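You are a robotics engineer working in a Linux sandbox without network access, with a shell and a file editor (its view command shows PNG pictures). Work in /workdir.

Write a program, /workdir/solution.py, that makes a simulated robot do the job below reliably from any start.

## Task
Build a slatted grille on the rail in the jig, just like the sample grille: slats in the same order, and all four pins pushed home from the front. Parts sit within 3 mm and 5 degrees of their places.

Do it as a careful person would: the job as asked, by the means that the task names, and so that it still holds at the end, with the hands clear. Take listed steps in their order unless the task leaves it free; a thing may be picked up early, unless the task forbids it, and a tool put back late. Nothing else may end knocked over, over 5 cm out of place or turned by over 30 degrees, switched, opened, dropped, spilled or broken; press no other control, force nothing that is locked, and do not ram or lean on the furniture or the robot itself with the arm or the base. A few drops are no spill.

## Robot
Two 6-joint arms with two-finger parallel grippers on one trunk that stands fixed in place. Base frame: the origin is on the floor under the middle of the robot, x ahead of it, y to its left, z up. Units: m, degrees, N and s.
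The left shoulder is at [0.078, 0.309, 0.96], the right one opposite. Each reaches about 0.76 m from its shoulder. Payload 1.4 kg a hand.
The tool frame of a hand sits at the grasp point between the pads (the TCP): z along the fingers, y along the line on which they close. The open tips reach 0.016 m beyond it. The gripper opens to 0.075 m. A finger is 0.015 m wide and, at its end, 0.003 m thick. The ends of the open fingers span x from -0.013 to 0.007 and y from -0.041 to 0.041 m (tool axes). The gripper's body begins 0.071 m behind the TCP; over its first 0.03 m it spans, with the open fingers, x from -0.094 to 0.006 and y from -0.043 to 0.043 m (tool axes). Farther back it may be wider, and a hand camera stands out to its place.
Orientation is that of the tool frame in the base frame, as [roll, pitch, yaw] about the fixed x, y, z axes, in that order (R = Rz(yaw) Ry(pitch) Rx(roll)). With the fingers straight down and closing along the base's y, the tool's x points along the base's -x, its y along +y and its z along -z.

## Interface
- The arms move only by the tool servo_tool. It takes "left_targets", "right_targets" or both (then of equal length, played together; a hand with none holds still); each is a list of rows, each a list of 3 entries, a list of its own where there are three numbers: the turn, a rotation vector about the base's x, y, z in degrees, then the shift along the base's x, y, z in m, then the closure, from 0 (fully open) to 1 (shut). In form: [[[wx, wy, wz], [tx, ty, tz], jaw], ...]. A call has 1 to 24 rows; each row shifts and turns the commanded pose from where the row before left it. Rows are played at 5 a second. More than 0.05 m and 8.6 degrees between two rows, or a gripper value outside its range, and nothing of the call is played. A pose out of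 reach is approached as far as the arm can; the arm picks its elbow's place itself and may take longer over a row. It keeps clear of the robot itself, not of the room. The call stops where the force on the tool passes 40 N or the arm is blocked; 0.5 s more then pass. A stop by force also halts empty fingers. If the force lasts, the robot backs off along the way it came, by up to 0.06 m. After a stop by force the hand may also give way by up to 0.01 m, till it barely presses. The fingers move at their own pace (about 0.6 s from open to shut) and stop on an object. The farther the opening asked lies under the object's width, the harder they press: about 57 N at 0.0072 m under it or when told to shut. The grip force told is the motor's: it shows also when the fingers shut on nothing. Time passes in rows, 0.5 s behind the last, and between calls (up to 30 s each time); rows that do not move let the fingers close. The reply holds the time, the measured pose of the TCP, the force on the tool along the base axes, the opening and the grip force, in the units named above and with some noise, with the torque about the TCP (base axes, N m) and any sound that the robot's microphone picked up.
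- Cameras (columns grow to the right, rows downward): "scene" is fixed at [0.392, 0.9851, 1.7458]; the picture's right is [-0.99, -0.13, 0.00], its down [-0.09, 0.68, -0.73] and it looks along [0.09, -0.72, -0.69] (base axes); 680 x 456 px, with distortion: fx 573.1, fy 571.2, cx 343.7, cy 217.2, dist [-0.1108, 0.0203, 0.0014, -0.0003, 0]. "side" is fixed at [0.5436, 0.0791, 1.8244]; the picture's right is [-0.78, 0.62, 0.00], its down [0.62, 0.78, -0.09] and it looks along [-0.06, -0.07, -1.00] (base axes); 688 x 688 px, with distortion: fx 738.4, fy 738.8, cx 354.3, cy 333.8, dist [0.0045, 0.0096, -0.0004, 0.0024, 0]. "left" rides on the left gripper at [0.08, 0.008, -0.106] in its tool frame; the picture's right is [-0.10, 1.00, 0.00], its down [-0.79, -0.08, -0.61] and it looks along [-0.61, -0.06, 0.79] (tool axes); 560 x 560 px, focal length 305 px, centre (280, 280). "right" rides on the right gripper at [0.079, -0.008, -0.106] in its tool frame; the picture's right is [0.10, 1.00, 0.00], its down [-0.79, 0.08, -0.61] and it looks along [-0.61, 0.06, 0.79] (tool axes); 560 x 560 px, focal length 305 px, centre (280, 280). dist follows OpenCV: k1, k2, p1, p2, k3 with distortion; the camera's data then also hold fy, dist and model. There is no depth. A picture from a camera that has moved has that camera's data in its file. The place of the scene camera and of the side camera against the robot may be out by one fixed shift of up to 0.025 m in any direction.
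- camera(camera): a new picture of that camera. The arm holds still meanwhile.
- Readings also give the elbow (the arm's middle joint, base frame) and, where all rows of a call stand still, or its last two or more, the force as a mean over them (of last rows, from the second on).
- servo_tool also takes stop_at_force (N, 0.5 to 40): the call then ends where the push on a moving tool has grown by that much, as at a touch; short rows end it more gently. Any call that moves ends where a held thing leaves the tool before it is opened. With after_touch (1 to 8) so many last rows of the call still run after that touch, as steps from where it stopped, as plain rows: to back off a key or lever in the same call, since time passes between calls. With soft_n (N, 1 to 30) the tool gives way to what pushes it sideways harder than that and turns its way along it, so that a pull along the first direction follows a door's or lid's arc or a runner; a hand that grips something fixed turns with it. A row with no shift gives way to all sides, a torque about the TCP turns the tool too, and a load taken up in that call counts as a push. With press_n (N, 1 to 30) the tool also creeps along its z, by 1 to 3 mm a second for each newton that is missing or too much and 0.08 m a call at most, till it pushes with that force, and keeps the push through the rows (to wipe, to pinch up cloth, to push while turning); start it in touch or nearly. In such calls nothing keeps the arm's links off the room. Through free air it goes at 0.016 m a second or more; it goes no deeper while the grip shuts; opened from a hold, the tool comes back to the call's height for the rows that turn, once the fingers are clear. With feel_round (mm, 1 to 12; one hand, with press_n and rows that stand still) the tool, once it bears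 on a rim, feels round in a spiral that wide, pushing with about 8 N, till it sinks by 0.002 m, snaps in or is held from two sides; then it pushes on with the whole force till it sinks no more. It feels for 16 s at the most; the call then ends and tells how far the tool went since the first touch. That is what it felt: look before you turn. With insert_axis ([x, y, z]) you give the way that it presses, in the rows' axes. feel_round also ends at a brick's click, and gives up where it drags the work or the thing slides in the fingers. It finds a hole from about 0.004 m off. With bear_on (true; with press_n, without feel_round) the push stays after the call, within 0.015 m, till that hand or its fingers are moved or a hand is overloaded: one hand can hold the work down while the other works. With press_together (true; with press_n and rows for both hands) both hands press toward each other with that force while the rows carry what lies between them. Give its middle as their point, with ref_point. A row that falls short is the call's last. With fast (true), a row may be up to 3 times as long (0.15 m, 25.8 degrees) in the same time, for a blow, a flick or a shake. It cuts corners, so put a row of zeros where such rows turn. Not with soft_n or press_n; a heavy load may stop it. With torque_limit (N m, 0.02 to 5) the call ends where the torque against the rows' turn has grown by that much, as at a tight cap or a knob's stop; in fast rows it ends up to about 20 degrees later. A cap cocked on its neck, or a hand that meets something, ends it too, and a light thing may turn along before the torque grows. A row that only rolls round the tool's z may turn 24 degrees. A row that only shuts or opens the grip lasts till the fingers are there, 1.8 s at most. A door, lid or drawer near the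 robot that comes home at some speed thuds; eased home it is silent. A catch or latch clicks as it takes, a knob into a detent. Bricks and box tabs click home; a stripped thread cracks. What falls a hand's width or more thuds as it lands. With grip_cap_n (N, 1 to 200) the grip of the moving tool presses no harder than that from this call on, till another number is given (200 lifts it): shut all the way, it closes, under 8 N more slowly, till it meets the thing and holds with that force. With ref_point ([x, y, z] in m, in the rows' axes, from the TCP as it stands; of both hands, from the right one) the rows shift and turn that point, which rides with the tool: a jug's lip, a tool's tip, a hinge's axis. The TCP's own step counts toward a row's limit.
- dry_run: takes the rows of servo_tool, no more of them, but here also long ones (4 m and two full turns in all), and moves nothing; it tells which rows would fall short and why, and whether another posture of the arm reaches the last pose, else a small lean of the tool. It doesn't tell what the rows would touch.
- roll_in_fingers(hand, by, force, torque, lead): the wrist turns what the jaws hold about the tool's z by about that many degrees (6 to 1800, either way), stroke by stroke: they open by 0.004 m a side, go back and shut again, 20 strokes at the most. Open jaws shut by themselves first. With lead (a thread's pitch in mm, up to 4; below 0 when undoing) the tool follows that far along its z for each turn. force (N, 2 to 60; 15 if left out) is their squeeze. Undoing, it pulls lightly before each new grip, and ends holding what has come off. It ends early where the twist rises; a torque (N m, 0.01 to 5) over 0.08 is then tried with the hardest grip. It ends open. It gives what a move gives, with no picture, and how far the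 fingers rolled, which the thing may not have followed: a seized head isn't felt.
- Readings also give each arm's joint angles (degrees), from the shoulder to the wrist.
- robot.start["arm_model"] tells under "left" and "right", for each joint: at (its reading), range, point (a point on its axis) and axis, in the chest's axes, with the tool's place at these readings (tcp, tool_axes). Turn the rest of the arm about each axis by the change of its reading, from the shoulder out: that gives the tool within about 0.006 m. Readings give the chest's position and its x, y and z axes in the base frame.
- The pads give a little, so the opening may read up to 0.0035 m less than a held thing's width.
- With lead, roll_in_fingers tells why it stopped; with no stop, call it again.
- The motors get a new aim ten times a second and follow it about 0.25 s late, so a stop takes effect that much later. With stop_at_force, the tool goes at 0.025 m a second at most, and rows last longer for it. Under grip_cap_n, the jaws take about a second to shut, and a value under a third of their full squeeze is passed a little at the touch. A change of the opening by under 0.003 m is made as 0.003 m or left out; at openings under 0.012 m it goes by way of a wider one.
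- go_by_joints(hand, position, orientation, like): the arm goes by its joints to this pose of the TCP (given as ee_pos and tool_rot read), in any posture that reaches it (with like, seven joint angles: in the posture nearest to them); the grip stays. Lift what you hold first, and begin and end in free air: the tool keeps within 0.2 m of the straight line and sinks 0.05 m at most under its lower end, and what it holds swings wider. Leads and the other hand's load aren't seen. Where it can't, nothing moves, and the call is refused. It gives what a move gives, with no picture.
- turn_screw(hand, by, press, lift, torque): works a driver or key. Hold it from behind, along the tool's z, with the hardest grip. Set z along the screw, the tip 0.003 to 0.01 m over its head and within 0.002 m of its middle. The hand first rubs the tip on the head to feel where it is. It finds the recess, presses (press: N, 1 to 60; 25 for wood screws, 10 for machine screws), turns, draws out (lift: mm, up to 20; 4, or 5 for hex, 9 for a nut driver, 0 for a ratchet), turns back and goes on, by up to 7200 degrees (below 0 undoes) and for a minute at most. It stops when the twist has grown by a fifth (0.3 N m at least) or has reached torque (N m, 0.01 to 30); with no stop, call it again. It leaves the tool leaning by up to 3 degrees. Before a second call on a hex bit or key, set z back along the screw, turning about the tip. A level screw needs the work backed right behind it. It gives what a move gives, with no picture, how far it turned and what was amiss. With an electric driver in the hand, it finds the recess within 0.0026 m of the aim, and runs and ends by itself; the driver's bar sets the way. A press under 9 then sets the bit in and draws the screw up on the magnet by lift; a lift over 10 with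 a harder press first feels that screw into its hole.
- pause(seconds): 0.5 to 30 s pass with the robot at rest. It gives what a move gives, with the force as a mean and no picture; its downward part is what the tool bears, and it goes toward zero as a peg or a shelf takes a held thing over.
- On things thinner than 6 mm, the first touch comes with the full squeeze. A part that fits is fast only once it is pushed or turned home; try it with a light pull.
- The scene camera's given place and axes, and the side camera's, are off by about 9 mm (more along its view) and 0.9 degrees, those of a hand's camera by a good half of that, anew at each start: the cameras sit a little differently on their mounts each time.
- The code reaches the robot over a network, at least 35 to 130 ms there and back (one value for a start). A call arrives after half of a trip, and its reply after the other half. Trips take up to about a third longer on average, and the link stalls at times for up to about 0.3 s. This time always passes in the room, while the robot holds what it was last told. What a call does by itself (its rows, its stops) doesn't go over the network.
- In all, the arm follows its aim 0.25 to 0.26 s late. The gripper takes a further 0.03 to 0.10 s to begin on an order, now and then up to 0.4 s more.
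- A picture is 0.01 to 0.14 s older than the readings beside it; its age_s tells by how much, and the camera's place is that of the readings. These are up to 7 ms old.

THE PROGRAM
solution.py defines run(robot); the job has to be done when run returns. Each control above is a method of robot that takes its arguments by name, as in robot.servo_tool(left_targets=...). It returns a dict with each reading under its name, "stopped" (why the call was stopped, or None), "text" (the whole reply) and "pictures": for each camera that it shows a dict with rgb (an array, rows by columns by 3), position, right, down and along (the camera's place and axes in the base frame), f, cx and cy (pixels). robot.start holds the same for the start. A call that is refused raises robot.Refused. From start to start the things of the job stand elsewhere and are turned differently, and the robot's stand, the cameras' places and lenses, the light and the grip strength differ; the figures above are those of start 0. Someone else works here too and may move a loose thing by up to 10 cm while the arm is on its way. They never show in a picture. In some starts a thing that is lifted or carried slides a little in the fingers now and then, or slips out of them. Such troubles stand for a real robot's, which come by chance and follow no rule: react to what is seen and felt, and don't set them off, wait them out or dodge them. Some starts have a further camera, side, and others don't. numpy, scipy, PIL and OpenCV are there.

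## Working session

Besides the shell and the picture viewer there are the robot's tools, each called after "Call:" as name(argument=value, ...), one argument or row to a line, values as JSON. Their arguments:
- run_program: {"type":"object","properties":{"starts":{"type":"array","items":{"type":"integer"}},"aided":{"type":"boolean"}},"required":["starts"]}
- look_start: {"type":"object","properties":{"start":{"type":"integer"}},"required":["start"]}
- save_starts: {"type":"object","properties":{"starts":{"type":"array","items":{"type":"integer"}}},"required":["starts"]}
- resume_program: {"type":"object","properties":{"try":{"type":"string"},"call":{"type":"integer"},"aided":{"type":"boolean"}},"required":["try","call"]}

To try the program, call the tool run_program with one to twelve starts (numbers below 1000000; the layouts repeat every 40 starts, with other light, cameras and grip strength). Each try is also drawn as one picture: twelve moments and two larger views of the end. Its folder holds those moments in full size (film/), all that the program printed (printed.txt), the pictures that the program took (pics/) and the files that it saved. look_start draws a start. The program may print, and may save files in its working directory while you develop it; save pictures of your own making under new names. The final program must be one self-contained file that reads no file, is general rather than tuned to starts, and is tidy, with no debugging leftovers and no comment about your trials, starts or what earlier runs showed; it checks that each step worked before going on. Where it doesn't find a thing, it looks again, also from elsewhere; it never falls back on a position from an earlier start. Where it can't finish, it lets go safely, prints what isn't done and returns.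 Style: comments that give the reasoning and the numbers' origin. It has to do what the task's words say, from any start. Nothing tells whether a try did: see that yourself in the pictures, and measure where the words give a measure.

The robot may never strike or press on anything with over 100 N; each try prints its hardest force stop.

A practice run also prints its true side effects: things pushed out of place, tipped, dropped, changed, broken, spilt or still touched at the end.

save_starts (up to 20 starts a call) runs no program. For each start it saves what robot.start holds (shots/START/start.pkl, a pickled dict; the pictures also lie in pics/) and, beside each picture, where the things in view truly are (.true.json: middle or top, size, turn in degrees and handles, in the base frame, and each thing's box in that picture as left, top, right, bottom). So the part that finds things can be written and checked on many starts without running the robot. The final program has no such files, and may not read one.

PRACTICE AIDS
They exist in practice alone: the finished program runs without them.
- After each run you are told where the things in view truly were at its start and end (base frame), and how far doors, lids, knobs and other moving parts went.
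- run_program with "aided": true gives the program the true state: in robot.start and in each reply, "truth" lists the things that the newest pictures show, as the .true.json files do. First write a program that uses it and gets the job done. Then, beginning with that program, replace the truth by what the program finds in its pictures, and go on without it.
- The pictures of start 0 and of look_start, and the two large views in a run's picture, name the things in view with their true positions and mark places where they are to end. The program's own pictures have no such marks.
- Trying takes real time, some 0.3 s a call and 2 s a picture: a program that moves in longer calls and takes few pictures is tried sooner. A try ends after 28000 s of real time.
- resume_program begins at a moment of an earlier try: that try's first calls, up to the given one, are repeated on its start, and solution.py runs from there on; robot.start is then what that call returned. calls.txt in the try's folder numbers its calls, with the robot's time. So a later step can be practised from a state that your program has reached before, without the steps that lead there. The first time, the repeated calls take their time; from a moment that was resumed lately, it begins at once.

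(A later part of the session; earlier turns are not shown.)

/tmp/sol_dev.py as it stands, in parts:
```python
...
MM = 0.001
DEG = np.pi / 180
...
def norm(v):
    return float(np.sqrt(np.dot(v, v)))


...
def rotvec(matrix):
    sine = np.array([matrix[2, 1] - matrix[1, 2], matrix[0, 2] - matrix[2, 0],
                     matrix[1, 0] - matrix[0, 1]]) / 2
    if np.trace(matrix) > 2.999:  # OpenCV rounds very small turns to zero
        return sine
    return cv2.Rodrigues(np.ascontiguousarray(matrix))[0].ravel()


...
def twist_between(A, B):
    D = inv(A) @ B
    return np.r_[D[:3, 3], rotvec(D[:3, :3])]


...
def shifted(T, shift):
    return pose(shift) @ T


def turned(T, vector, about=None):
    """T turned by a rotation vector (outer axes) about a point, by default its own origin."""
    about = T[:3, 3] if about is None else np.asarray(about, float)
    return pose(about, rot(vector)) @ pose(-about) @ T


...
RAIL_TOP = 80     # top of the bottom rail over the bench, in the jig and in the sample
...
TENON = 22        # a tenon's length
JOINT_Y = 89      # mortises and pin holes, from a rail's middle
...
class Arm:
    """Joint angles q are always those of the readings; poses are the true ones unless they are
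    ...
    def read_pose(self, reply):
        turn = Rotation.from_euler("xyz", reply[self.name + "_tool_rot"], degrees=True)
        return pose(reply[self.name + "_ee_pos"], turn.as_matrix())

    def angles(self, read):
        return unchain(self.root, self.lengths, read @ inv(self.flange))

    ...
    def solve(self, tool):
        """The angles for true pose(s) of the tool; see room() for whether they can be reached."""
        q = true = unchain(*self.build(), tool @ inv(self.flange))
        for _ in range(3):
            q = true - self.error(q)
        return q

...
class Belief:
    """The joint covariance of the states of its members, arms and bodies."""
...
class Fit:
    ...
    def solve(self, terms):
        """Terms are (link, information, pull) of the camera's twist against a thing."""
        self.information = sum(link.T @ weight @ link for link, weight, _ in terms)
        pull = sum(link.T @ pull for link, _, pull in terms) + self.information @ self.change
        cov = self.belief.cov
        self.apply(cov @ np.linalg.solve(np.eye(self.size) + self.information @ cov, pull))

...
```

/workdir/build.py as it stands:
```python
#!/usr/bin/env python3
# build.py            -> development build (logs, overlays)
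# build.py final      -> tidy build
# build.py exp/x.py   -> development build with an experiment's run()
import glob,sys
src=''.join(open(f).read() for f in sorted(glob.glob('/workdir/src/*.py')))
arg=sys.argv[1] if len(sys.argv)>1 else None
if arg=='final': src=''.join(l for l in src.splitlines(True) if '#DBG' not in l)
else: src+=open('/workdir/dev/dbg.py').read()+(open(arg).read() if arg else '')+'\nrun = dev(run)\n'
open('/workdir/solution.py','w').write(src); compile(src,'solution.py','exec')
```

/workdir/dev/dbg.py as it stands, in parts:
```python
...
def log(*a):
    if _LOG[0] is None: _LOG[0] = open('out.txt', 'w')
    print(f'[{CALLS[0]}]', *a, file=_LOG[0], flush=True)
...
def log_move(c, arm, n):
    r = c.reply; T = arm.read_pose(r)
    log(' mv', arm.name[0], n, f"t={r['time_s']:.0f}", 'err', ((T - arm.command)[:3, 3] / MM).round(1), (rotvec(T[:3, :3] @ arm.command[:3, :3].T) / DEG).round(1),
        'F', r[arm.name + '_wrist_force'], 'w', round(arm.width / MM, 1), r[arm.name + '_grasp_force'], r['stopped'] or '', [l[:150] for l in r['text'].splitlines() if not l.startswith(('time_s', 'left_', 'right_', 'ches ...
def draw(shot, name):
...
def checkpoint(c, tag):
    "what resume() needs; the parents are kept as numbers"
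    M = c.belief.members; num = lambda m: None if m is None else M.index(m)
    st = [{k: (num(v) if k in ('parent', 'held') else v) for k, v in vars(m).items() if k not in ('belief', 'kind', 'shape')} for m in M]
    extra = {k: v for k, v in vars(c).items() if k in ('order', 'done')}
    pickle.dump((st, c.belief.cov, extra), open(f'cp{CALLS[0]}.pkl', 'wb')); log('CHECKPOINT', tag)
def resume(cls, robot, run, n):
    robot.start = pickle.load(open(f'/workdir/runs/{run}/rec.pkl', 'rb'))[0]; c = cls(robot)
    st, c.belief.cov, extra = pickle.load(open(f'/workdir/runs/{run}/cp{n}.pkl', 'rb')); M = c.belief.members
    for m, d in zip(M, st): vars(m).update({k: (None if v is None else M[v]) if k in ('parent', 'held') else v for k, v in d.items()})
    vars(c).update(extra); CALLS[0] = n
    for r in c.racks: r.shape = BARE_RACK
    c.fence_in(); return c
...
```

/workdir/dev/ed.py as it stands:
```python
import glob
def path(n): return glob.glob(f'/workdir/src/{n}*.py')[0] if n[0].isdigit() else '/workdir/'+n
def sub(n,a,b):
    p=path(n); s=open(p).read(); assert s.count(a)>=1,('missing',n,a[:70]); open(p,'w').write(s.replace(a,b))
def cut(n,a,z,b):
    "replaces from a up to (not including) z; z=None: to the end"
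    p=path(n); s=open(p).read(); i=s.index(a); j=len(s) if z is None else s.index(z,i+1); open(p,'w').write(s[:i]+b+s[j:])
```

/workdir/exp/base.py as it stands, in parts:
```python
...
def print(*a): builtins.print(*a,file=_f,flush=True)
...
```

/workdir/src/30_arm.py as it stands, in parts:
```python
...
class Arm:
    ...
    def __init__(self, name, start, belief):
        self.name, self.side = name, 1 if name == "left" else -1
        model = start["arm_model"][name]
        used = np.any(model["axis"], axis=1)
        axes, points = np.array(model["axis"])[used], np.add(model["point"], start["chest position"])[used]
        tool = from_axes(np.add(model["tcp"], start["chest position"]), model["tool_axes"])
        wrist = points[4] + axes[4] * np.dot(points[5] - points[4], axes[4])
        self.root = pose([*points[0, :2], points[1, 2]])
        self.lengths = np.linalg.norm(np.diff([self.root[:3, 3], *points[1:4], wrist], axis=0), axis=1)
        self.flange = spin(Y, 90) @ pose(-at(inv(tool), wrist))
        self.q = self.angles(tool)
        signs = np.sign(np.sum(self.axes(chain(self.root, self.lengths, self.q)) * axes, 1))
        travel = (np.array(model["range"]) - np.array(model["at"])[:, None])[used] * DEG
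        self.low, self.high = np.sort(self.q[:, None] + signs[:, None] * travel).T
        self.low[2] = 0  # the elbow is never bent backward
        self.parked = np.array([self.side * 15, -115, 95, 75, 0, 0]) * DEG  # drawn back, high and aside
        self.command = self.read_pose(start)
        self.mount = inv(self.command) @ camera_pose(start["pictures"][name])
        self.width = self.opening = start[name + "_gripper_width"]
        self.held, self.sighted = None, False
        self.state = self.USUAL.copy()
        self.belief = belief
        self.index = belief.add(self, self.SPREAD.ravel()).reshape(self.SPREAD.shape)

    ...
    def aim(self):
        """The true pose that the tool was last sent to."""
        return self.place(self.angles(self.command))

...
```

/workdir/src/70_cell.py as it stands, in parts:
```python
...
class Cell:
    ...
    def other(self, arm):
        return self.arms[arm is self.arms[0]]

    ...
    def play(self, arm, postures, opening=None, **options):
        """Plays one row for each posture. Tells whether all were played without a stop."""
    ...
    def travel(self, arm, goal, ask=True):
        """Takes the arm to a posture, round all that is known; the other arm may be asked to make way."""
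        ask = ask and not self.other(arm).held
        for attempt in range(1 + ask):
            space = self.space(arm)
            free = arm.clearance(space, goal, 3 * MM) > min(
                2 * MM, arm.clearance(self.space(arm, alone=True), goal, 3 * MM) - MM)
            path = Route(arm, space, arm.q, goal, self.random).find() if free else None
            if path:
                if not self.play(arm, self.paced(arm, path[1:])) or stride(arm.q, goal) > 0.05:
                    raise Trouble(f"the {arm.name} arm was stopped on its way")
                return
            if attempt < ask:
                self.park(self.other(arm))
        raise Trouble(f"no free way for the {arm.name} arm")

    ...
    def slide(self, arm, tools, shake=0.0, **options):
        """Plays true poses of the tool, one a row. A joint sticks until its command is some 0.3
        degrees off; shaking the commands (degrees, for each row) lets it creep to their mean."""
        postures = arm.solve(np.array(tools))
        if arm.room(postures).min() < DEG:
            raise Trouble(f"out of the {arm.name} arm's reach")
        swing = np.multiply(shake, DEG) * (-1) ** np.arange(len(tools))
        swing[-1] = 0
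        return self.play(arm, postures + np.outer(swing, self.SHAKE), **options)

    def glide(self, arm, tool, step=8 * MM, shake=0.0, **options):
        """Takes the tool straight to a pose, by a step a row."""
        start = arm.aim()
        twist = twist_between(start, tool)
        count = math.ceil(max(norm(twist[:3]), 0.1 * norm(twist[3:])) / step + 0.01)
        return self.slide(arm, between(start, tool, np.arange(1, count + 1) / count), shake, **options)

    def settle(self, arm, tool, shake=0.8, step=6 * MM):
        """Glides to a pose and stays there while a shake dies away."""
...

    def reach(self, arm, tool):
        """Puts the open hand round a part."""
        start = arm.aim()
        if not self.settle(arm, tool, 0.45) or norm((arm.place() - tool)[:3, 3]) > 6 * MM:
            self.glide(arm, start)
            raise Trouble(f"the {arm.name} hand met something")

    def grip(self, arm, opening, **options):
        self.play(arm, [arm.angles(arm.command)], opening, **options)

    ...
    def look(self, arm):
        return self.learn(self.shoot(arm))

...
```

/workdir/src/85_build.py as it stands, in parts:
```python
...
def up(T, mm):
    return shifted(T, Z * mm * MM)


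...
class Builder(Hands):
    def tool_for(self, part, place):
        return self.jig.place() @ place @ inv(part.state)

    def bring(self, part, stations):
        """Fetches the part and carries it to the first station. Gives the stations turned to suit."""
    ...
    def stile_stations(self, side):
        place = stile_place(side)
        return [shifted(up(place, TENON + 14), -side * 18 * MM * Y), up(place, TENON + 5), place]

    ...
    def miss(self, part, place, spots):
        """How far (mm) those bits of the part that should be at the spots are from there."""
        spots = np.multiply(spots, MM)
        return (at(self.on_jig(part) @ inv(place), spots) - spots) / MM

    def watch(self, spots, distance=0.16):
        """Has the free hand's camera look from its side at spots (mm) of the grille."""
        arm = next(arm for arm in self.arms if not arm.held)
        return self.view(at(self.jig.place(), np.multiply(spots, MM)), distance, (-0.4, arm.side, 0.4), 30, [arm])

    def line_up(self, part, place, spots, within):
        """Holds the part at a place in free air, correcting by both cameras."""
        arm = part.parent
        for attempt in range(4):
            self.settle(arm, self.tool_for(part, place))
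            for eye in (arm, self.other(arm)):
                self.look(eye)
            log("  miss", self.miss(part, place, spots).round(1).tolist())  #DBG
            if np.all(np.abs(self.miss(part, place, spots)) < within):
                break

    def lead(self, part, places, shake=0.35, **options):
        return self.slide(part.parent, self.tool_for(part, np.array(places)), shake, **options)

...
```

```bash
cd /workdir; sed -i "s/if not l.startswith(('time_s', 'left_', 'right_', 'chest'))/if not l.startswith(('time_s', 'left_', 'right_', 'chest')) and 'joints allow' not in l/" dev/dbg.py; sed 's/\[".* joints allow.*//' runs/016_start17/out.txt | cut -c1-260; ls runs/016_start17
```

```text
[46] PICK stile right 1.6 [ -6.1   0.    0.  -69.3  69.3 -69.3] [ 44. -28.  47.  69.   1. -46.]
[47]  mv r 1 t=102 err [-1.2  1.  -0.6] [-0.2 -0.2  0.1] F [-14.5, -5.3, -5.8] w 42.5 0.1  
[48]  mv l 17 t=106 err [2.9 0.9 0. ] [ 0.5 -0.2 -0.2] F [1.3, -0.4, -0.7] w 6.7 0.1  
[49]  mv r 20 t=111 err [0.9 0.8 3.8] [ 0.  -0.5  0.4] F [0.0, 0.9, 0.6] w 42.5 0.1  
[50]  pic r cam [ 1.3  0.1  0.2  0.1  0.2 -0.1] F:0.94 F:0.94 ji:0.84 sagr:0.82 pibl:0.90 st:1.00 st:0.94
[51]  mv r 14 t=115 err [-0.3 -1.1  0. ] [-0.  0.  0.] F [-1.0, -2.1, 0.4] w 42.5 0.2  
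[51]   settle [ 0.3 -1.4  0.1]
[52]  mv r 1 t=116 err [-0.5 -0.9  0.1] [-0.  0.  0.] F [0.0, 0.0, 0.4] w 25.5 56.4  
[53]  mv r 7 t=119 err [-1.7 -0.9 -7.2] [-0.5  0.5  0.1] F [5.1, 4.1, -2.5] w 25.5 56.7  
[54]  pic r cam [-0.3 -1.4  0.2  0.  -0.   0.2] F:0.74 F:0.96 ji:0.89 sagr:0.83 st:0.99 st:0.94
[55]  mv r 24 t=125 err [-0.3  0.2 -0. ] [-0.3  0.2  0.1] F [1.8, 1.8, -0.4] w 25.5 56.2  
[56]  mv r 3 t=126 err [-0.4 -0.3 -0.7] [-0.4  0.1 -0.2] F [3.2, 5.4, -3.7] w 25.5 55.9  
[57]  pic r cam [-0.1 -0.3  0.1  0.1 -0.1 -0. ] F:0.99 F:1.00 ji:0.90 sagr:0.99 st:0.99
[58]  mv r 2 t=128 err [-1.  -2.3 -1.5] [-0.5  0.1  0.2] F [-1.4, -3.6, 1.2] w 25.5 55.4  
[58] view left cost 5.7
[59]  mv l 15 t=132 err [ 0.7  1.8 -0.1] [ 0.2 -0.2  0.5] F [-6.9, 0.5, 4.0] w 6.7 0.0  
[60]  mv r 9 t=135 err [-1.7 -1.4 -5. ] [-0.9  0.3  0.1] F [0.1, 0.7, 0.1] w 25.5 55.3  
[60]   settle [-1.7 -1.5 -4.9]
[61]  pic r cam [ 1.   0.6 -0.3 -0.   0.1  0.1] F:1.00 F:1.00 ji:0.98 sagr:0.98 st:0.95
[62]  pic l cam [-2.3 -1.9  0.7 -0.1 -0.1  0.1] F:1.00 F:0.98 ji:0.92 sagr:0.92 pibl:0.85 st:0.97 tora:0.94 pi:0.96
[62]   miss [[-2.4, -2.1, -4.1]]
[63]  mv r 9 t=138 err [-1.1 -0.9 -3.4] [-0.5  0.2 -0.1] F [0.4, 0.7, -0.4] w 25.5 55.6  
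[63]   settle [-0.7 -1.5 -3.4]
[64]  pic r cam [ 0.4  0.2 -0.1 -0.   0.   0. ] F:1.00 F:1.00 ji:0.89 sagr:0.99 st:0.98
[65]  pic l cam [-0.1 -0.7 -0.   0.   0.   0. ] F:1.00 F:1.00 ji:0.92 sagr:0.96 pibl:0.88 st:0.98 tora:0.91 pi:0.81
[65]   miss [[-0.5, -2.0, -3.2]]
[66]  mv r 9 t=142 err [-1.6 -1.4 -4.5] [-0.9  0.3 -0.2] F [-1.2, -0.1, 0.6] w 25.5 56.2  
[66]   settle [-1.4 -1.6 -4.4]
[67]  pic r cam [-0.3 -0.5  0.2  0.  -0.  -0. ] F:1.00 F:1.00 ji:0.95 sagr:1.00 st:0.97
[68]  pic l cam [-0.1 -0.6  0.1  0.  -0.   0. ] F:1.00 F:1.00 ji:0.93 sagr:0.95 pibl:0.93 st:0.99 tora:0.95 pi:0.91
[68]   miss [[-1.7, -2.7, -4.1]]
[69]  mv r 9 t=145 err [-2.  -1.4 -4.3] [-0.9  0.3 -0. ] F [-0.8, 0.0, -0.1] w 25.5 56.7  
[69]   settle [-2.  -1.4 -4.2]
[70]  pic r cam [ 0.7  0.5 -0.2 -0.   0.1  0.1] F:1.00 F:1.00 ji:0.91 sagr:1.00 st:0.97
[71]  pic l cam [-0.1 -0.5  0.   0.   0.   0. ] F:1.00 F:1.00 ji:0.94 sagr:0.96 pibl:0.98 st:0.99 tora:0.93 pi:0.89
[71]   miss [[-2.2, -2.2, -3.7]]
[72]  mv r 11 t=149 err [-0.9 -0.4  0.4] [-0.3 -0.   0.1] F [-0.9, -0.7, 0.4] w 25.5 55.7  
[72] PRESS [[-0.4 -1.4 16.4]]
[73]  pic l cam [-0.  -0.5  0.1  0.  -0.   0.1] F:1.00 F:1.00 ji:0.92 sagr:0.94 pibl:0.94 st:0.93 tora:0.96 pi:1.00
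[74]  pic r cam [ 1.2  0.8 -0.6 -0.   0.1  0.1] F:1.00 F:1.00 ji:0.97 sagr:1.00 st:0.94
[74] SEEN [[0.3, -0.6, 17.0], [0.5, 1.2, 17.0]]
[75]  mv r 6 t=152 err [-1.2  0.2  0.8] [-0.4  0.1  0.2] F [2.1, 2.9, -1.0] w 25.5 55.9  
[75] DOWN 8 [[-1.1, -1.1, 8.6], [-0.7, 0.3, 8.6]]
[76]  mv r 6 t=154 err [-0.6 -0.4 -0.1] [-0.3  0.   0.2] F [0.2, 0.7, 0.0] w 25.5 56.4  
[76] DOWN 0 [[-0.6, -1.2, -0.2], [-0.4, -0.0, -0.2]]
[77]  mv r 4 t=155 err [-0.5 -0.3  5.7] [ 0.1 -0.3 -0.3] F [-1.2, -1.4, 1.0] w 25.5 56.0  
[77] DOWN -6 [[0.1, -0.1, -0.3], [-1.0, -0.6, -0.3]]
[78]  mv r 5 t=157 err [-0.9 -0.6 11.4] [ 0.3 -0.7 -0.6] F [-2.6, -3.3, 3.8] w 25.5 56.1  
[78] DOWN -12 [[0.6, -0.0, -0.5], [-2.1, -1.0, -0.5]]
[79]  mv r 4 t=158 err [-1.  -0.3  1.2] [ 0.1 -0.6 -0.4] F [1.1, 1.0, -1.8] w 25.5 55.8  
[80]  mv r 1 t=159 err [-1.1  0.1  1.1] [ 0.1 -0.6 -0.2] F [0.3, 0.6, -1.1] w 41.4 0.0  
[81]  mv r 6 t=161 err [-0.  -0.4 -5.5] [-1.   0.   0.3] F [3.4, 5.5, -3.7] w 41.4 0.0  
[82]  pic l cam [-0.  -0.5  0.   0.1  0.  -0. ] F:1.00 F:1.00 ji:0.89 sagr:0.95 pibl:0.95 st:0.97 tora:0.95 pi:0.83
[83]  pic r cam [-0.2 -0.5  0.2  0.  -0.1  0. ] F:0.99 F:1.00 ji:0.91 sagr:0.98 st:0.93
[83] SET [[0.5, 0.9, 0.3], [0.1, 0.7, 0.3]]
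[83] CHECKPOINT stile
[83] [{'name': 'grille stile', 'centre': [0.304, 0.042, 0.749], 'size': [0.026, 0.018, 0.223], 'yaw': -12.0, 'tilt': 90, 'foot_top_z': [0.74, 0.758]}, {'name': 'grille stile', 'centre': [0.495, 0.107, 0.909], 'size': [0.026, 0.018, 0.223], 'yaw': -91.0, 'tilt'
[83] PICK stile left 1.8 [  6.1   0.   -0.   69.3 -69.3 -69.3] [-54. -51.  91.  47.   1.  47.]
[84]  mv l 1 t=163 err [ 0.1  1.3 -0.5] [0.1 0.1 0.1] F [-1.9, -0.4, 1.3] w 41.4 0.1  
[85]  mv r 23 t=169 err [ 0.4 -0.9 -0. ] [-0.6 -0.3  0.1] F [-0.8, 2.3, -3.0] w 41.4 0.0  
[86]  mv l 24 t=175 err [ 2.   0.2 -4.3] [0.3 0.8 0.3] F [-0.3, 0.9, -4.1] w 41.4 0.0  
[87]  mv l 18 t=179 err [ 1.9 -1.6  2.7] [-0.8 -0.2  0.7] F [2.0, -5.6, 0.2] w 41.4 0.1  
[88]  pic l cam [-1.4 -1.5  0.3  0.3 -0.2 -0.2] F:1.00 F:1.00 ji:0.99 ra:0.97 st:1.00 wasl:0.90 wasl:1.00
[89]  mv l 13 t=183 err [-0.7 -0.3 -0.1] [-0.1  0.1 -0. ] F [-0.9, 0.4, 1.4] w 41.4 0.0  
[89]   settle [-0.3 -0.7  0.1]
[90]  mv l 1 t=184 err [-0.4 -0.1  0.1] [-0.1  0.1 -0. ] F [0.0, 0.4, -0.3] w 25.5 55.8  
[91]  mv l 7 t=186 err [-2.3  1.5 -4.4] [ 0.4  0.4 -0.1] F [0.1, 0.7, -1.3] w 25.5 56.6  
[92]  pic l cam [-0.3 -0.4  0.1  0.  -0.1 -0.1] F:0.96 F:1.00 ji:1.00 ra:0.94 st:1.00 wasl:0.94 wasl:1.00
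[93]  mv l 19 t=191 err [-1.4  2.2  0.3] [0.7 0.3 0.1] F [-2.4, 1.7, 1.4] w 25.5 55.3  
[94]  pic l cam [-1.2 -1.5  0.1  0.  -0.3 -0.2] F:0.96 F:1.00 ji:0.75 sagr:1.00 st:0.98 st:0.99
[95]  mv l 2 t=192 err [-1.9  2.4 -1.4] [ 0.5  0.3 -0.2] F [0.3, 2.1, -4.7] w 25.5 56.4  
[95] view right cost 5.1
[96]  mv r 12 t=196 err [-1.  -3.2  1.2] [-0.1  0.3 -0.3] F [-5.9, -1.9, -0.1] w 41.4 0.0  
[97]  mv l 9 t=198 err [-0.8  0.4 -3. ] [0.5 0.4 0.2] F [-0.7, 0.1, 0.6] w 25.5 55.8  
[97]   settle [-0.9  0.6 -3. ]
[98]  pic l cam [-1.1  0.2 -0.7  0.  -0.2 -0.2] F:0.96 F:1.00 ji:0.97 sagr:1.00 st:0.99
[99]  pic r cam [-0.3 -0.4 -0.3  0.1 -0.2  0.1] F:1.00 F:0.99 ji:0.91 sagr:0.90 ra:0.94 pibl:0.71 st:0.98 st:0.81 tora:1.00 besl:0.99 besl:0.96 besl:0.97 pi:0.84 pi:0.61 pi:0.82
[99]   miss [[-4.8, 0.2, -3.6]]
[100]  mv l 9 t=202 err [-1.6  0.6 -4.6] [0.8 0.5 0. ] F [-0.7, 1.5, -0.3] w 25.5 55.9  
[100]   settle [-1.   1.6 -4.4]
[101]  pic l cam [-1.4  0.5 -0.8  0.  -0.2 -0.2] F:0.96 F:1.00 ji:0.97 sagr:1.00 st:0.98
[102]  pic r cam [ 0.  -0.1 -0.   0.  -0.   0. ] F:0.94 F:0.99 ji:0.92 sagr:0.87 ra:0.94 pibl:0.72 st:0.98 st:0.89 tora:1.00 besl:0.98 besl:0.96 besl:0.98 pi:0.86 pi:0.72 pi:0.72
[102]   miss [[-4.3, 1.4, -4.1]]
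[103]  mv l 9 t=205 err [-1.8  0.9 -5.2] [ 0.7  0.5 -0. ] F [-1.3, 1.8, 1.1] w 25.5 55.6  
[103]   settle [-1.6  1.4 -5.1]
[104]  pic l cam [ 0.1 -0.1 -0.1  0.  -0.  -0. ] F:0.96 F:1.00 ji:0.95 sagr:1.00 st:0.96
[105]  pic r cam [-0.  -0.1 -0.1 -0.  -0.   0. ] F:0.97 F:0.99 ji:0.90 sagr:0.92 ra:0.93 pibl:0.72 st:0.97 st:0.83 tora:0.98 besl:0.98 besl:0.96 besl:0.97 pi:0.87 pi:0.70 pi:0.73
[105]   miss [[-3.9, 2.7, -4.5]]
[106]  mv l 9 t=209 err [-1.2  0.2 -5. ] [0.7 0.6 0.1] F [0.0, 0.4, -1.4] w 25.5 55.9  
[106]   settle [-0.9  0.8 -5. ]
[107]  pic l cam [-1.7  0.6 -1.6  0.  -0.2 -0.2] F:0.96 F:1.00 ji:0.98 sagr:1.00 st:0.98
[108]  pic r cam [ 0.  -0.1 -0.1  0.  -0.   0. ] F:1.00 F:0.99 ji:0.93 sagr:0.91 ra:0.92 pibl:0.72 st:0.98 st:0.83 tora:1.00 besl:0.96 besl:0.93 besl:0.96 pi:0.87 pi:0.68 pi:0.70
[108]   miss [[-3.3, 1.7, -4.2]]
[109]  mv l 11 t=212 err [-0.8 -0.1  0. ] [-0.1 -0.1 -0.1] F [0.4, 0.3, -0.5] w 25.5 56.2  
[109] PRESS [[ 0.8  1.4 16.5]]
[110]  pic l cam [-1.7  0.6 -1.5  0.  -0.2 -0.1] F:0.96 F:1.00 ji:0.94 sagr:1.00 st:0.99
[111]  pic r cam [ 0.  -0.1 -0.  -0.  -0.   0. ] F:0.99 F:1.00 ji:0.91 sagr:0.90 ra:0.93 pibl:0.61 st:0.98 st:0.91 tora:1.00 besl:0.97 besl:0.96 besl:0.98 pi:0.85 pi:0.69 pi:0.77
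[111] SEEN [[-0.7, 0.7, 17.0], [-1.2, 1.5, 17.0]]
[112]  mv l 6 t=215 err [-0.9 -0.3  0.1] [ 0.1  0.  -0.3] F [0.7, -1.4, -0.5] w 25.5 56.5  
[112] DOWN 8 [[-0.0, 1.0, 8.3], [0.1, 0.7, 8.3]]
[113]  mv l 6 t=217 err [ 0.  -0.2  0.3] [ 0.3  0.2 -0.1] F [0.5, 0.7, 0.2] w 25.5 56.3  
[113] DOWN 0 [[-0.2, 0.8, 0.2], [0.6, -0.4, 0.2]]
[114]  mv l 5 t=218 err [-0.   1.   5.7] [-0.2 -0.4  0.3] F [0.1, 0.1, 1.8] w 25.5 55.9  
[114] DOWN -6 [[1.0, 0.5, -0.1], [-0.6, 1.3, -0.1]]
[115]  mv l 5 t=220 err [-0.4  0.6 11. ] [-0.3 -0.9  0.8] F [-2.8, 4.9, 2.9] w 25.5 55.9  
[115] DOWN -12 [[1.7, -0.3, -0.6], [-1.7, 0.8, -0.6]]
[116]  mv l 4 t=222 err [-1.  -0.1  1. ] [-0.2 -0.7  0.5] F [1.3, -0.9, -0.1] w 25.5 55.7  
[117]  mv l 1 t=223 err [-0.3  0.3  0.9] [-0.2 -0.5  0.4] F [1.0, -2.5, -0.6] w 41.4 0.1  
[118]  mv l 6 t=225 err [ 0.8 -0.  -5.1] [ 0.8  0.2 -0.2] F [1.6, -2.5, -2.2] w 41.4 0.0  
[119]  pic l cam [-0.1 -0.9  0.1  0.  -0.  -0.1] F:1.00 F:0.97 ji:0.95 sagr:1.00 st:0.97 st:0.96
[120]  pic r cam [ 0.1 -0.3  0.   0.  -0.  -0. ] F:1.00 F:0.98 ji:0.91 sagr:0.87 ra:0.91 pibl:0.51 st:0.98 st:0.93 tora:0.99 besl:0.98 besl:0.90 besl:0.98 pi:0.84 pi:0.67 pi:0.77
[120] SET [[0.5, 0.0, 1.0], [-0.3, 0.1, 1.0]]
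[120] CHECKPOINT stile
[120] [{'name': 'grille stile', 'centre': [0.495, -0.067, 0.909], 'size': [0.026, 0.018, 0.223], 'yaw': 90.0, 'tilt': 0, 'foot_top_z': [0.798, 1.021]}, {'name': 'grille stile', 'centre': [0.495, 0.107, 0.909], 'size': [0.026, 0.018, 0.223], 'yaw': -90.0, 'tilt
[120] real 164 cpu 17
calls.txt
cp120.pkl
cp83.pkl
film
film.png
o0050.jpg
o0054.jpg
o0057.jpg
o0061.jpg
o0062.jpg
o0064.jpg
o0065.jpg
o0067.jpg
o0068.jpg
o0070.jpg
o0071.jpg
o0073.jpg
o0074.jpg
o0082.jpg
o0083.jpg
o0088.jpg
o0092.jpg
o0094.jpg
o0098.jpg
o0099.jpg
o0101.jpg
o0102.jpg
o0104.jpg
o0105.jpg
o0107.jpg
o0108.jpg
o0110.jpg
o0111.jpg
o0119.jpg
o0120.jpg
out.txt
pics
printed.txt
rec.pkl
solution.py
```

```bash
cd /workdir; cat > /tmp/e.py <<'EOF'
from ed import *
sub('dev/dbg.py',"""(rotvec(T[:3, :3] @ arm.command[:3, :3].T) / DEG).round(1),
""","""'J', ((arm.q - arm.angles(arm.command)) / DEG * 100).round().astype(int),
""")
EOF
./py /tmp/e.py
cat > dev/jerr.py <<'EOF'
from lib import *
from S import *
def load(run): return pickle.load(open(f'/workdir/runs/{run}/rec.pkl','rb'))
start,rec=load(sys.argv[1])
if len(sys.argv)>2: r2=load(sys.argv[2])[1]; rec=[r for r in rec if r[0]<r2[0][0]]+r2
B=Belief(); arms={n:Arm(n,start,B) for n in('left','right')}
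for n,name,k,r in rec:
    if name!='servo_tool': continue
    for s,a in arms.items():
        rows=k.get(s+'_targets')
        if not rows: continue
        Q=[a.angles(a.command)]
        for w,t,j in rows:
            a.command=shifted(turned(a.command,np.array(w)*DEG),t); Q.append(a.angles(a.command))
        q=a.angles(a.read_pose(r)); I=lambda v:' '.join(f'{x:4.0f}' for x in v)
        print(n,s[0],f'{len(rows):2d} q',I(q/DEG),'| err',I((q-Q[-1])/DEG*100),'| total',I(np.clip((Q[-1]-Q[0])/DEG*100,-999,999)),'| last',I((Q[-1]-Q[-2])/DEG*100))
EOF
./py dev/jerr.py 015_start17 016_start17 | tail -52
```

```text
31 l 13 q  -46  -84   90   65   -4  -60 | err   56   31  -33   -0  -45   47 | total -999 -999  999  999  999 -999 | last -140  -68   34   56   30  -26
33 r  8 q   38 -107  111   50    3  -40 | err   -9    6   41   -5   -2  -61 | total -313 -999 -999  999  999  999 | last  -13  -93  -69   56  133   87
35 l  5 q  -47  -85  108   50    7  -42 | err   20  -13   -8   23  -18  -24 | total  -74   -6  999 -999  999  999 | last   -6   -0  136 -112   84  146
37 r 13 q   70  -89  112   55  -31  -91 | err  -34  -25  -20    9   35   45 | total  999  999  165  440 -999 -999 | last   66   38    3    9  -73 -108
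39 r 17 q   58  -91  111   74  -14   16 | err   19  -21   44  -26  -47   10 | total -999 -205 -136  999  999  999 | last  -20   -3   -2   31   29  171
41 r  9 q   47 -103  109   79  -26  -47 | err   22   26   15  -10   37   28 | total -999 -999 -262  517 -999 -999 | last  -36  -42   -9   18  -46 -220
43 l 15 q  -51  -56   85   51   33   52 | err    9  -28    8   28  -19  -57 | total -394  999 -999   92  999  999 | last   -7   53  -42    2   49  176
45 r 18 q   22  -39   24   76    1  -35 | err   23  -63   34   -2  -44   -8 | total -999  999 -999 -311  999  999 | last   -5   99    1  -19   77   16
47 r  1 q   22  -39   25   75    1  -35 | err   23  -62  133  -77  -30   -2 | total   -0    0   -0    0    0    0 | last   -0    0   -0    0    0    0
48 l 17 q   15 -115   95   74    0    0 | err  -24   35   -6  -59   35   21 | total  999 -999  969  999 -999 -999 | last  117 -104   17   42  -59  -93
49 r 20 q   44  -31   45   74    0  -47 | err   13  -50    9    2  -33  -29 | total  999  791  999 -215  -35 -999 | last  -19   61  -73  -37   49  162
51 r 14 q   44  -28   47   70    1  -46 | err   -7  -21   42  -16    3   -8 | total   -6  302  120 -415   12    3 | last  -15  -15   15  -15   15  -15
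52 r  1 q   44  -28   47   70    1  -46 | err   -4  -23   41  -15    3   -5 | total    0    0    0    0   -0    0 | last    0    0    0    0   -0    0
53 r  7 q   44  -29   44   74    1  -46 | err    7   96   -9  -12    1   -5 | total   -4 -268 -189  456   -0   -4 | last   -1  -35  -34   68   -0   -1
55 r 24 q   50  -48   84  -35  -57   -0 | err    3  -10   -7   47    3   -8 | total  576 -999  999 -999 -999  999 | last  371   28   97 -127   45   53
56 r  3 q   57  -47   85  -38  -57    0 | err    8   11  -13   16  -30  -24 | total  651   49  173 -228   78   95 | last   93    7   26  -37   10   15
58 r  2 q   57  -45   83  -37  -58    1 | err   -7  -33   89  -34   27  -32 | total   98  298 -390  131 -160   24 | last   48  149 -198   68  -79   12
59 l 15 q    5  -42   90  -25  -75  -75 | err   21  -16   28  -29   37    6 | total -999  999 -519 -999 -999 -999 | last  -21  148  -11 -203 -153 -152
60 r  9 q   58  -43   81  -37  -58    1 | err    8   13   65  -14    4  -34 | total   25   98 -107   12  -26    4 | last   20   20  -20   20  -20   20
63 r  9 q   58  -43   81  -38  -58    0 | err    8   19   26   -2  -22  -12 | total   -8   20   49 -149   14  -65 | last   20   20  -20   20  -20   20
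66 r  9 q   58  -43   81  -38  -58   -0 | err   12   23   34    5  -30  -36 | total    2    4  -14   12   -8    1 | last   20   20  -20   20  -20   20
69 r  9 q   58  -43   81  -38  -58   -0 | err   13    9   53    3  -17  -36 | total    8   -3   -2    2   -3    2 | last   20   20  -20   20  -20   20
72 r 11 q   58  -42   81  -40  -58   -0 | err    7  -18   27  -15   -2  -31 | total  -10  155   17 -167    1   -0 | last   35   49  -34   20  -35   35
75 r  6 q   58  -41   81  -40  -58    0 | err   11  -31   26   22   13  -23 | total    2  116   10 -123  -10   -2 | last  -35  -15   36  -55   33  -35
76 r  6 q   58  -39   81  -42  -58    0 | err    2  -15   28   -5   13  -26 | total    7  116   -0 -118    2    1 | last  -34  -15   35  -55   35  -35
77 r  4 q   58  -39   81  -43  -59   -0 | err   10  -61    6   -3  -37  -36 | total    3   89   -4  -86    0    0 | last  -34  -13   34  -56   35  -35
78 r  5 q   58  -39   81  -44  -59   -1 | err   19 -112    7  -34  -77  -89 | total    1   91   -6  -84   -1    0 | last   35   53  -37   18  -35   35
79 r  4 q   58  -39   81  -43  -59   -1 | err   19   28    6 -150  -57  -86 | total   -2 -165    9  156    2   -0 | last  -35  -76   36    5   35  -35
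80 r  1 q   58  -39   81  -44  -58   -1 | err   19   26   13 -157  -37  -88 | total    0    0    0    0    0    0 | last    0    0    0    0    0    0
81 r  6 q   61  -41   86  -45  -61   -0 | err   -4   74   15  -86   35  -95 | total  310 -249  510 -236 -309   25 | last   53  -39   80  -36  -53    5
84 l  1 q    5  -42   90  -25  -75  -74 | err   16   -3    0   38    2   30 | total    0    0    0    0    0    0 | last    0    0    0    0    0    0
85 r 23 q  -15 -115   95   75   -0   -0 | err   15  -25   31  -46  -46  -20 | total -999 -999  878  999  999  -56 | last -134  -90   14  184  100   11
86 l 24 q  -35  -79   67   13   -5   13 | err    8   46  -37   73   21  -22 | total -999 -999 -999  999  999  999 | last -272 -156  -50 -235  -14   53
87 l 18 q  -54  -55   90   53    1   46 | err   24  -43  -10  -19  -25  -44 | total -999  999  999  999  666  999 | last  -41   26   36   40   84  106
89 l 13 q  -54  -51   91   47    1   47 | err   -5   -5    9   -6  -15   -4 | total  -14  374  159 -575  -11  -11 | last   15   15  -15   15  -15   15
90 l  1 q  -54  -51   91   47    1   47 | err    1   -8    8   -3  -15    1 | total    0   -0    0   -0   -0    0 | last    0   -0    0   -0   -0    0
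91 l  7 q  -54  -54   90   52    1   47 | err  -10   50   39  -36  -14    1 | total    7 -404 -141  545    0    7 | last    1  -55  -25   80    0    1
93 l 19 q  -55  -53   98  -46   56   -2 | err   -1  -57   51   54    9   26 | total  -78  198  716 -999  999 -999 | last  -50   43  122 -266  -20  -93
95 l  2 q  -56  -51   95  -44   57   -3 | err    1  -51   89   20  -16   -0 | total -111  196 -295  203  123  -71 | last  -55   98 -149  104   61  -36
96 r 12 q   10  -66   91   22   38   -6 | err  -36  -36    5   69    2   -6 | total  999  999 -425 -999  999 -587 | last   63  123  -11 -133   95  -15
97 l  9 q  -56  -50   93  -44   58   -3 | err   -9   14    2   55   25   -8 | total  -29   97  -92   -1   17   -8 | last   20   20  -20   20  -20   20
100 l  9 q  -56  -49   94  -46   58   -2 | err  -13   16   27   53   14   -3 | total   -3   48   23 -234   39  127 | last   20   20  -20   20  -20   20
103 l  9 q  -56  -49   94  -47   58   -2 | err  -11   18   45   29    8  -10 | total    2    6   -8   -3   23    5 | last   20   20  -20   20  -20   20
106 l  9 q  -56  -49   93  -46   58   -2 | err  -12   30    5   70   21  -12 | total   -7    1   -6    5    4   -1 | last   20   20  -20   20  -20   20
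109 l 11 q  -56  -48   94  -49   58   -2 | err   -8   -5   17  -23    2   -1 | total   18  160   23 -177  -12   -4 | last   35   51  -34   18  -35   35
112 l  6 q  -56  -47   94  -50   58   -2 | err   -7  -18   27   -3  -21    4 | total   -0  125    9 -131   -8   -5 | last  -35  -14   36  -57   34  -36
113 l  6 q  -56  -45   94  -51   58   -2 | err    1  -20   -6   68  -12   -0 | total  -17  132    1 -129   -0   -3 | last  -38  -13   35  -56   35  -36
114 l  5 q  -56  -45   94  -53   58   -1 | err   -1  -62   15  -35   25   44 | total   -5  100   -3  -96    0   -1 | last   34   55  -36   16  -35   35
115 l  5 q  -56  -44   93  -54   59   -0 | err  -21  -91  -22  -62   96  114 | total   -3  101   -6  -94    0   -1 | last   34   55  -37   16  -35   35
116 l  4 q  -56  -45   94  -53   59   -1 | err  -24   49  -14 -166   71   87 | total    2 -183    9  175   -3   -0 | last  -35  -80   36    9   34  -35
117 l  1 q  -56  -45   94  -53   58   -1 | err  -11   32   -8 -118   47   58 | total   -0    0   -0    0    0   -0 | last   -0    0   -0    0    0   -0
118 l  6 q  -59  -47   98  -54   61   -1 | err   11   78  -13  -31  -35   49 | total -332 -229  480 -242  332   -6 | last  -57  -36   76  -38   57   -1
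```

```bash
cd /workdir; cat > /tmp/e.py <<'EOF'
from ed import *
sub('30',"""        self.held, self.sighted = None, False
""","""        self.held, self.sighted = None, False
        self.droop = np.zeros(6)  # how far the joints settle from their commands, in this posture
""")
sub('70',"""        return self.place(self.angles(self.command))""" if 0 else """        return self.play(arm, postures + np.outer(swing, self.SHAKE), **options)
""","""        return self.play(arm, postures - arm.droop + np.outer(swing, self.SHAKE), **options)
""")
sub('30',"""        return self.place(self.angles(self.command))""","""        return self.place(self.angles(self.command) + self.droop)""")
sub('70',"""            if path:
""","""            if path:
                arm.droop = np.zeros(6)
""")
sub('70','''    def reach(self, arm, tool):''','''    def poise(self, arm, tool):
        """Settles at a pose in free air, and takes up the droop that shows there."""
        for _ in range(3):
            self.settle(arm, tool)
            if norm(twist_between(arm.place(), tool) * (1, 1, 1, 0.1, 0.1, 0.1)) < 1.3 * MM:
                break
            arm.droop = np.clip(arm.droop + 0.9 * (arm.q - arm.solve(tool)), -DEG, DEG)

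    def reach(self, arm, tool):''')
sub('85',"""            self.settle(arm, self.tool_for(part, place))
""","""            self.poise(arm, self.tool_for(part, place))
""")
EOF
./py /tmp/e.py
cat > exp/t5.py <<'EOF'
def run(robot):
    c=resume(Builder, robot, '016_start17', 83); part=c.parts[1]; side=-1
    for a in c.arms: a.droop=np.zeros(6)
    _, entry, place = c.bring(part, c.stile_stations(side))
    arm, y = part.parent, side * JOINT_Y
    c.glide(arm, c.tool_for(part, shifted(entry, np.array([0, -4 * side, 6]) * MM)))
    c.watch([(-10, y, RAIL_TOP + z) for z in (0, 40, 80, 120)])
    entry=up(entry,2); spot=[(0, y, RAIL_TOP - TENON)]
    for off in ((0,0),(3,0),(-3,0),(0,3),(5,0),(-5,0),(0,5),(3,3)):
        e=shifted(entry,np.r_[off,0]*MM)
        c.poise(arm,c.tool_for(part,e)); c.look(arm); c.look(c.other(arm))
        log('OFF',off,c.miss(part,place,spot).round(1))
        c.lead(part,[up(e,-mm) for mm in np.arange(1,15,1.)],0.35)
        c.look(arm); c.look(c.other(arm))
        log('  IN',c.miss(part,place,spot).round(1))
        c.glide(arm,c.tool_for(part,up(e,6)),3*MM)
EOF
./build.py exp/t5.py
```

```text
(no output)
```

Call:
resume_program(
  try="016_start17",
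  call=83,
  aided=true,
)

```text
start 17: the program ran to its end; ended at 291 s after 76 calls; force stops 0; side effects: sd stile l is still touched; picture: runs/017_start17/film.png
truly, at the start (base frame, m): grille stile middle [0.304, 0.042, 0.749], turned -12.0 degrees; grille stile middle [0.415, -0.002, 0.749], turned -1.0 degrees; white slat middle [0.305, -0.25, 0.754], turned -90.0 degrees; beech slat middle [0.305, 0.29, 0.758], turned -90.0 degrees; walnut slat middle [0.457, -0.25, 0.754], turned -90.0 degrees; beech slat middle [0.343, 0.29, 0.758], turned -90.0 degrees; white slat middle [0.343, -0.25, 0.754], turned -90.0 degrees; beech slat middle [0.381, 0.29, 0.758], turned -90.0 degrees; white slat middle [0.381, -0.25, 0.754], turned -90.0 degrees; beech slat middle [0.419, 0.29, 0.758], turned -90.0 degrees; walnut slat middle [0.495, -0.25, 0.754], turned -90.0 degrees; beech slat middle [0.457, 0.29, 0.758], turned -90.0 degrees; white slat middle [0.419, -0.25, 0.754], turned -90.0 degrees; top grille rail middle [0.709, -0.12, 0.756], turned -62.0 degrees; walnut pin middle [0.57, 0.358, 0.757], turned -90.0 degrees; walnut pin middle [0.57, 0.313, 0.757], turned -90.0 degrees
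truly, at the end (base frame, m): grille stile middle [0.497, -0.063, 0.94], turned 90.0 degrees; grille stile middle [0.495, 0.107, 0.91], turned -90.0 degrees; white slat middle [0.305, -0.25, 0.754], turned -90.0 degrees; beech slat middle [0.305, 0.29, 0.758], turned -90.0 degrees; walnut slat middle [0.457, -0.25, 0.754], turned -90.0 degrees; beech slat middle [0.343, 0.29, 0.758], turned -90.0 degrees; white slat middle [0.343, -0.25, 0.754], turned -90.0 degrees; beech slat middle [0.381, 0.29, 0.758], turned -90.0 degrees; white slat middle [0.381, -0.25, 0.754], turned -90.0 degrees; beech slat middle [0.419, 0.29, 0.758], turned -90.0 degrees; walnut slat middle [0.495, -0.25, 0.754], turned -90.0 degrees; beech slat middle [0.457, 0.29, 0.758], turned -90.0 degrees; white slat middle [0.419, -0.25, 0.754], turned -90.0 degrees; top grille rail middle [0.709, -0.12, 0.756], turned -62.0 degrees; walnut pin middle [0.57, 0.358, 0.757], turned -90.0 degrees; walnut pin middle [0.57, 0.313, 0.757], turned -90.0 degrees
```

```bash
cd /workdir; grep -E "OFF|IN |settle|mv l 14" runs/017_start17/out.txt | cut -c1-150
```

```text
[89]   settle [ 0.2 -0.1  0.4]
[97]   settle [-1.7  0.9 -5.3]
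[98]   settle [ 0.5  1.4 -2.5]
[99]   settle [-0.4  0.7  1.1]
[101] OFF (0, 0) [[-2.7 -0.2 28.6]]
[102]  mv l 14 t=206 err [-0.3  2.1 -1.3] J [  5 -24  20  77  21  20] F [-0.5, 1.2, 0.7] w 25.5 55.9  
[104]   IN [[ 0.5 -0.2 20.3]]
[106]   settle [ 0.7  0.3 -2. ]
[107]   settle [-0.1 -0.   0.3]
[109] OFF (3, 0) [[ 1.8 -0.3 29.7]]
[110]  mv l 14 t=218 err [-0.6  3.  -1. ] J [-5 -5  5 34 93 48] F [-0.6, 2.8, 0.5] w 25.5 55.5  
[112]   IN [[ 3.3 -0.4 22. ]]
[114]   settle [-0.3  0.   0. ]
[116] OFF (-3, 0) [[-4.5 -0.5 29.6]]
[117]  mv l 14 t=228 err [-0.7  1.9 -0.3] J [-13  -6 -23  71  91  83] F [-1.4, 3.2, 2.2] w 25.5 55.8  
[119]   IN [[-2.5 -0.1 21.8]]
[121]   settle [-1.1 -1.5  1.9]
[122]   settle [ 0.4 -0.9 -0.7]
[123]   settle [0.2 0.3 1.8]
[125] OFF (0, 3) [[-1.3  1.1 31.5]]
[126]  mv l 14 t=243 err [-0.6 -0.6  0.3] J [-14 -13 -32  94  37  -5] F [-3.4, 5.8, 2.4] w 25.5 56.4  
[128]   IN [[-0.5  0.4 19.7]]
[130]   settle [-0.2  0.3  0.7]
[132] OFF (5, 0) [[ 2.8 -0.2 30.3]]
[133]  mv l 14 t=253 err [-1.6  0.3  1.9] J [-26 -24 -12  29  74  50] F [-2.8, 4.7, 1.8] w 25.5 55.6  
[135]   IN [[ 4.9 -0.3 21.8]]
[137]   settle [ 0.6  0.5 -0.6]
[139] OFF (-5, 0) [[-6.4  0.1 28.7]]
[140]  mv l 14 t=263 err [-0.4  0.1  2.6] J [-10 -39 -24  75  31  45] F [-0.8, 1.1, 1.0] w 25.5 56.1  
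[142]   IN [[-4.3 -0.1 22.1]]
[144]   settle [-0.4 -1.2 -1.6]
[145]   settle [-0.5 -0.8 -1.1]
[146]   settle [-0.4  0.2  2.4]
[148] OFF (0, 5) [[-1.5  4.  32.3]]
[149]  mv l 14 t=278 err [-1.2 -2.3  2.1] J [-31 -15 -45  67  31  27] F [-0.7, 2.1, 0.3] w 25.5 56.2  
[151]   IN [[ 1.5  3.1 21.9]]
[153]   settle [0.9 0.1 0.1]
[155] OFF (3, 3) [[ 1.7  2.6 29.4]]
[156]  mv l 14 t=288 err [-1.  -2.1  2. ] J [-25 -16 -32  44  10  36] F [0.3, 0.0, 3.2] w 25.5 56.5  
[158]   IN [[ 4.1  1.  22.2]]
```

```bash
cd /workdir; cat > exp/t5.py <<'EOF'
def run(robot):
    c=resume(Builder, robot, '016_start17', 83); part=c.parts[1]; side=-1
    for a in c.arms: a.droop=np.zeros(6)
    _, entry, place = c.bring(part, c.stile_stations(side))
    arm, y = part.parent, side * JOINT_Y
    c.glide(arm, c.tool_for(part, shifted(entry, np.array([0, -4 * side, 6]) * MM)))
    c.watch([(-10, y, RAIL_TOP + z) for z in (0, 40, 80, 120)])
    spot=[(0, y, RAIL_TOP - TENON)]; touch=up(place,TENON)
    c.look(arm); c.look(c.other(arm)); checkpoint(c,'over')
    for off in ((3,0),(-4,0),(0,3),(-4,3),(4,3)):
        e=shifted(touch,np.r_[off,0]*MM)
        c.glide(arm,c.tool_for(part,up(e,10)),3*MM)
        c.lead(part,[up(e,mm) for mm in np.arange(9,-7,-1.5)],0.35)
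        c.look(c.other(arm))
        log('OFF',off,c.miss(part,place,spot).round(1))
        for r0,r1 in ((1,5),(5,8),(8,4)):
            a=np.arange(24)*np.pi/4; r=np.linspace(r0,r1,24)
            c.lead(part,[shifted(e,np.array([k*np.cos(t),k*np.sin(t),-6])*MM) for k,t in zip(r,a)],0.35)
            m=c.miss(part,place,spot); log('  SP',r1,m.round(1))
            if m[0,2]<TENON-2: break
        c.look(c.other(arm))
        log('  IN',c.miss(part,place,spot).round(1))
        c.glide(arm,c.tool_for(part,up(touch,12)),3*MM,0.35)
    for off in ((3,0),(-4,3)):
        e=shifted(touch,np.r_[off,0]*MM)
        c.glide(arm,c.tool_for(part,up(e,10)),3*MM)
        c.lead(part,[up(e,mm) for mm in np.arange(9,-1,-1.5)],0.35)
        c.look(c.other(arm))
        log('OFF',off,c.miss(part,place,spot).round(1))
        c.grip(arm,0,press_n=6,feel_round=6,insert_axis=[0,0,-1]); log(c.reply['text'])
        c.look(c.other(arm))
        log('  FR',c.miss(part,place,spot).round(1))
        c.grip(arm,0)
        c.glide(arm,c.tool_for(part,up(touch,12)),3*MM,0.35)
        if c.miss(part,place,spot)[0,2]<TENON:
            arm.command=arm.read_pose(c.reply); c.glide(arm,c.tool_for(part,up(touch,12)),3*MM,0.35)
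EOF
./build.py exp/t5.py
```

```text
(no output)
```

Call:
resume_program(
  try="016_start17",
  call=83,
  aided=true,
)

```text
start 17: the program ran to its end; ended at 302 s after 60 calls; force stops 0; side effects: sd stile l is still touched; picture: runs/018_start17/film.png
truly, at the start (base frame, m): grille stile middle [0.304, 0.042, 0.749], turned -12.0 degrees; grille stile middle [0.415, -0.002, 0.749], turned -1.0 degrees; white slat middle [0.305, -0.25, 0.754], turned -90.0 degrees; beech slat middle [0.305, 0.29, 0.758], turned -90.0 degrees; walnut slat middle [0.457, -0.25, 0.754], turned -90.0 degrees; beech slat middle [0.343, 0.29, 0.758], turned -90.0 degrees; white slat middle [0.343, -0.25, 0.754], turned -90.0 degrees; beech slat middle [0.381, 0.29, 0.758], turned -90.0 degrees; white slat middle [0.381, -0.25, 0.754], turned -90.0 degrees; beech slat middle [0.419, 0.29, 0.758], turned -90.0 degrees; walnut slat middle [0.495, -0.25, 0.754], turned -90.0 degrees; beech slat middle [0.457, 0.29, 0.758], turned -90.0 degrees; white slat middle [0.419, -0.25, 0.754], turned -90.0 degrees; top grille rail middle [0.709, -0.12, 0.756], turned -62.0 degrees; walnut pin middle [0.57, 0.358, 0.757], turned -90.0 degrees; walnut pin middle [0.57, 0.313, 0.757], turned -90.0 degrees
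truly, at the end (base frame, m): grille stile middle [0.492, -0.068, 0.933], turned 90.0 degrees; grille stile middle [0.495, 0.107, 0.91], turned -90.0 degrees; white slat middle [0.305, -0.25, 0.754], turned -90.0 degrees; beech slat middle [0.305, 0.29, 0.758], turned -90.0 degrees; walnut slat middle [0.457, -0.25, 0.754], turned -90.0 degrees; beech slat middle [0.343, 0.29, 0.758], turned -90.0 degrees; white slat middle [0.343, -0.25, 0.754], turned -90.0 degrees; beech slat middle [0.381, 0.29, 0.758], turned -90.0 degrees; white slat middle [0.381, -0.25, 0.754], turned -90.0 degrees; beech slat middle [0.419, 0.29, 0.758], turned -90.0 degrees; walnut slat middle [0.495, -0.25, 0.754], turned -90.0 degrees; beech slat middle [0.457, 0.29, 0.758], turned -90.0 degrees; white slat middle [0.419, -0.25, 0.754], turned -90.0 degrees; top grille rail middle [0.709, -0.12, 0.756], turned -62.0 degrees; walnut pin middle [0.57, 0.358, 0.757], turned -90.0 degrees; walnut pin middle [0.57, 0.313, 0.757], turned -90.0 degrees
```

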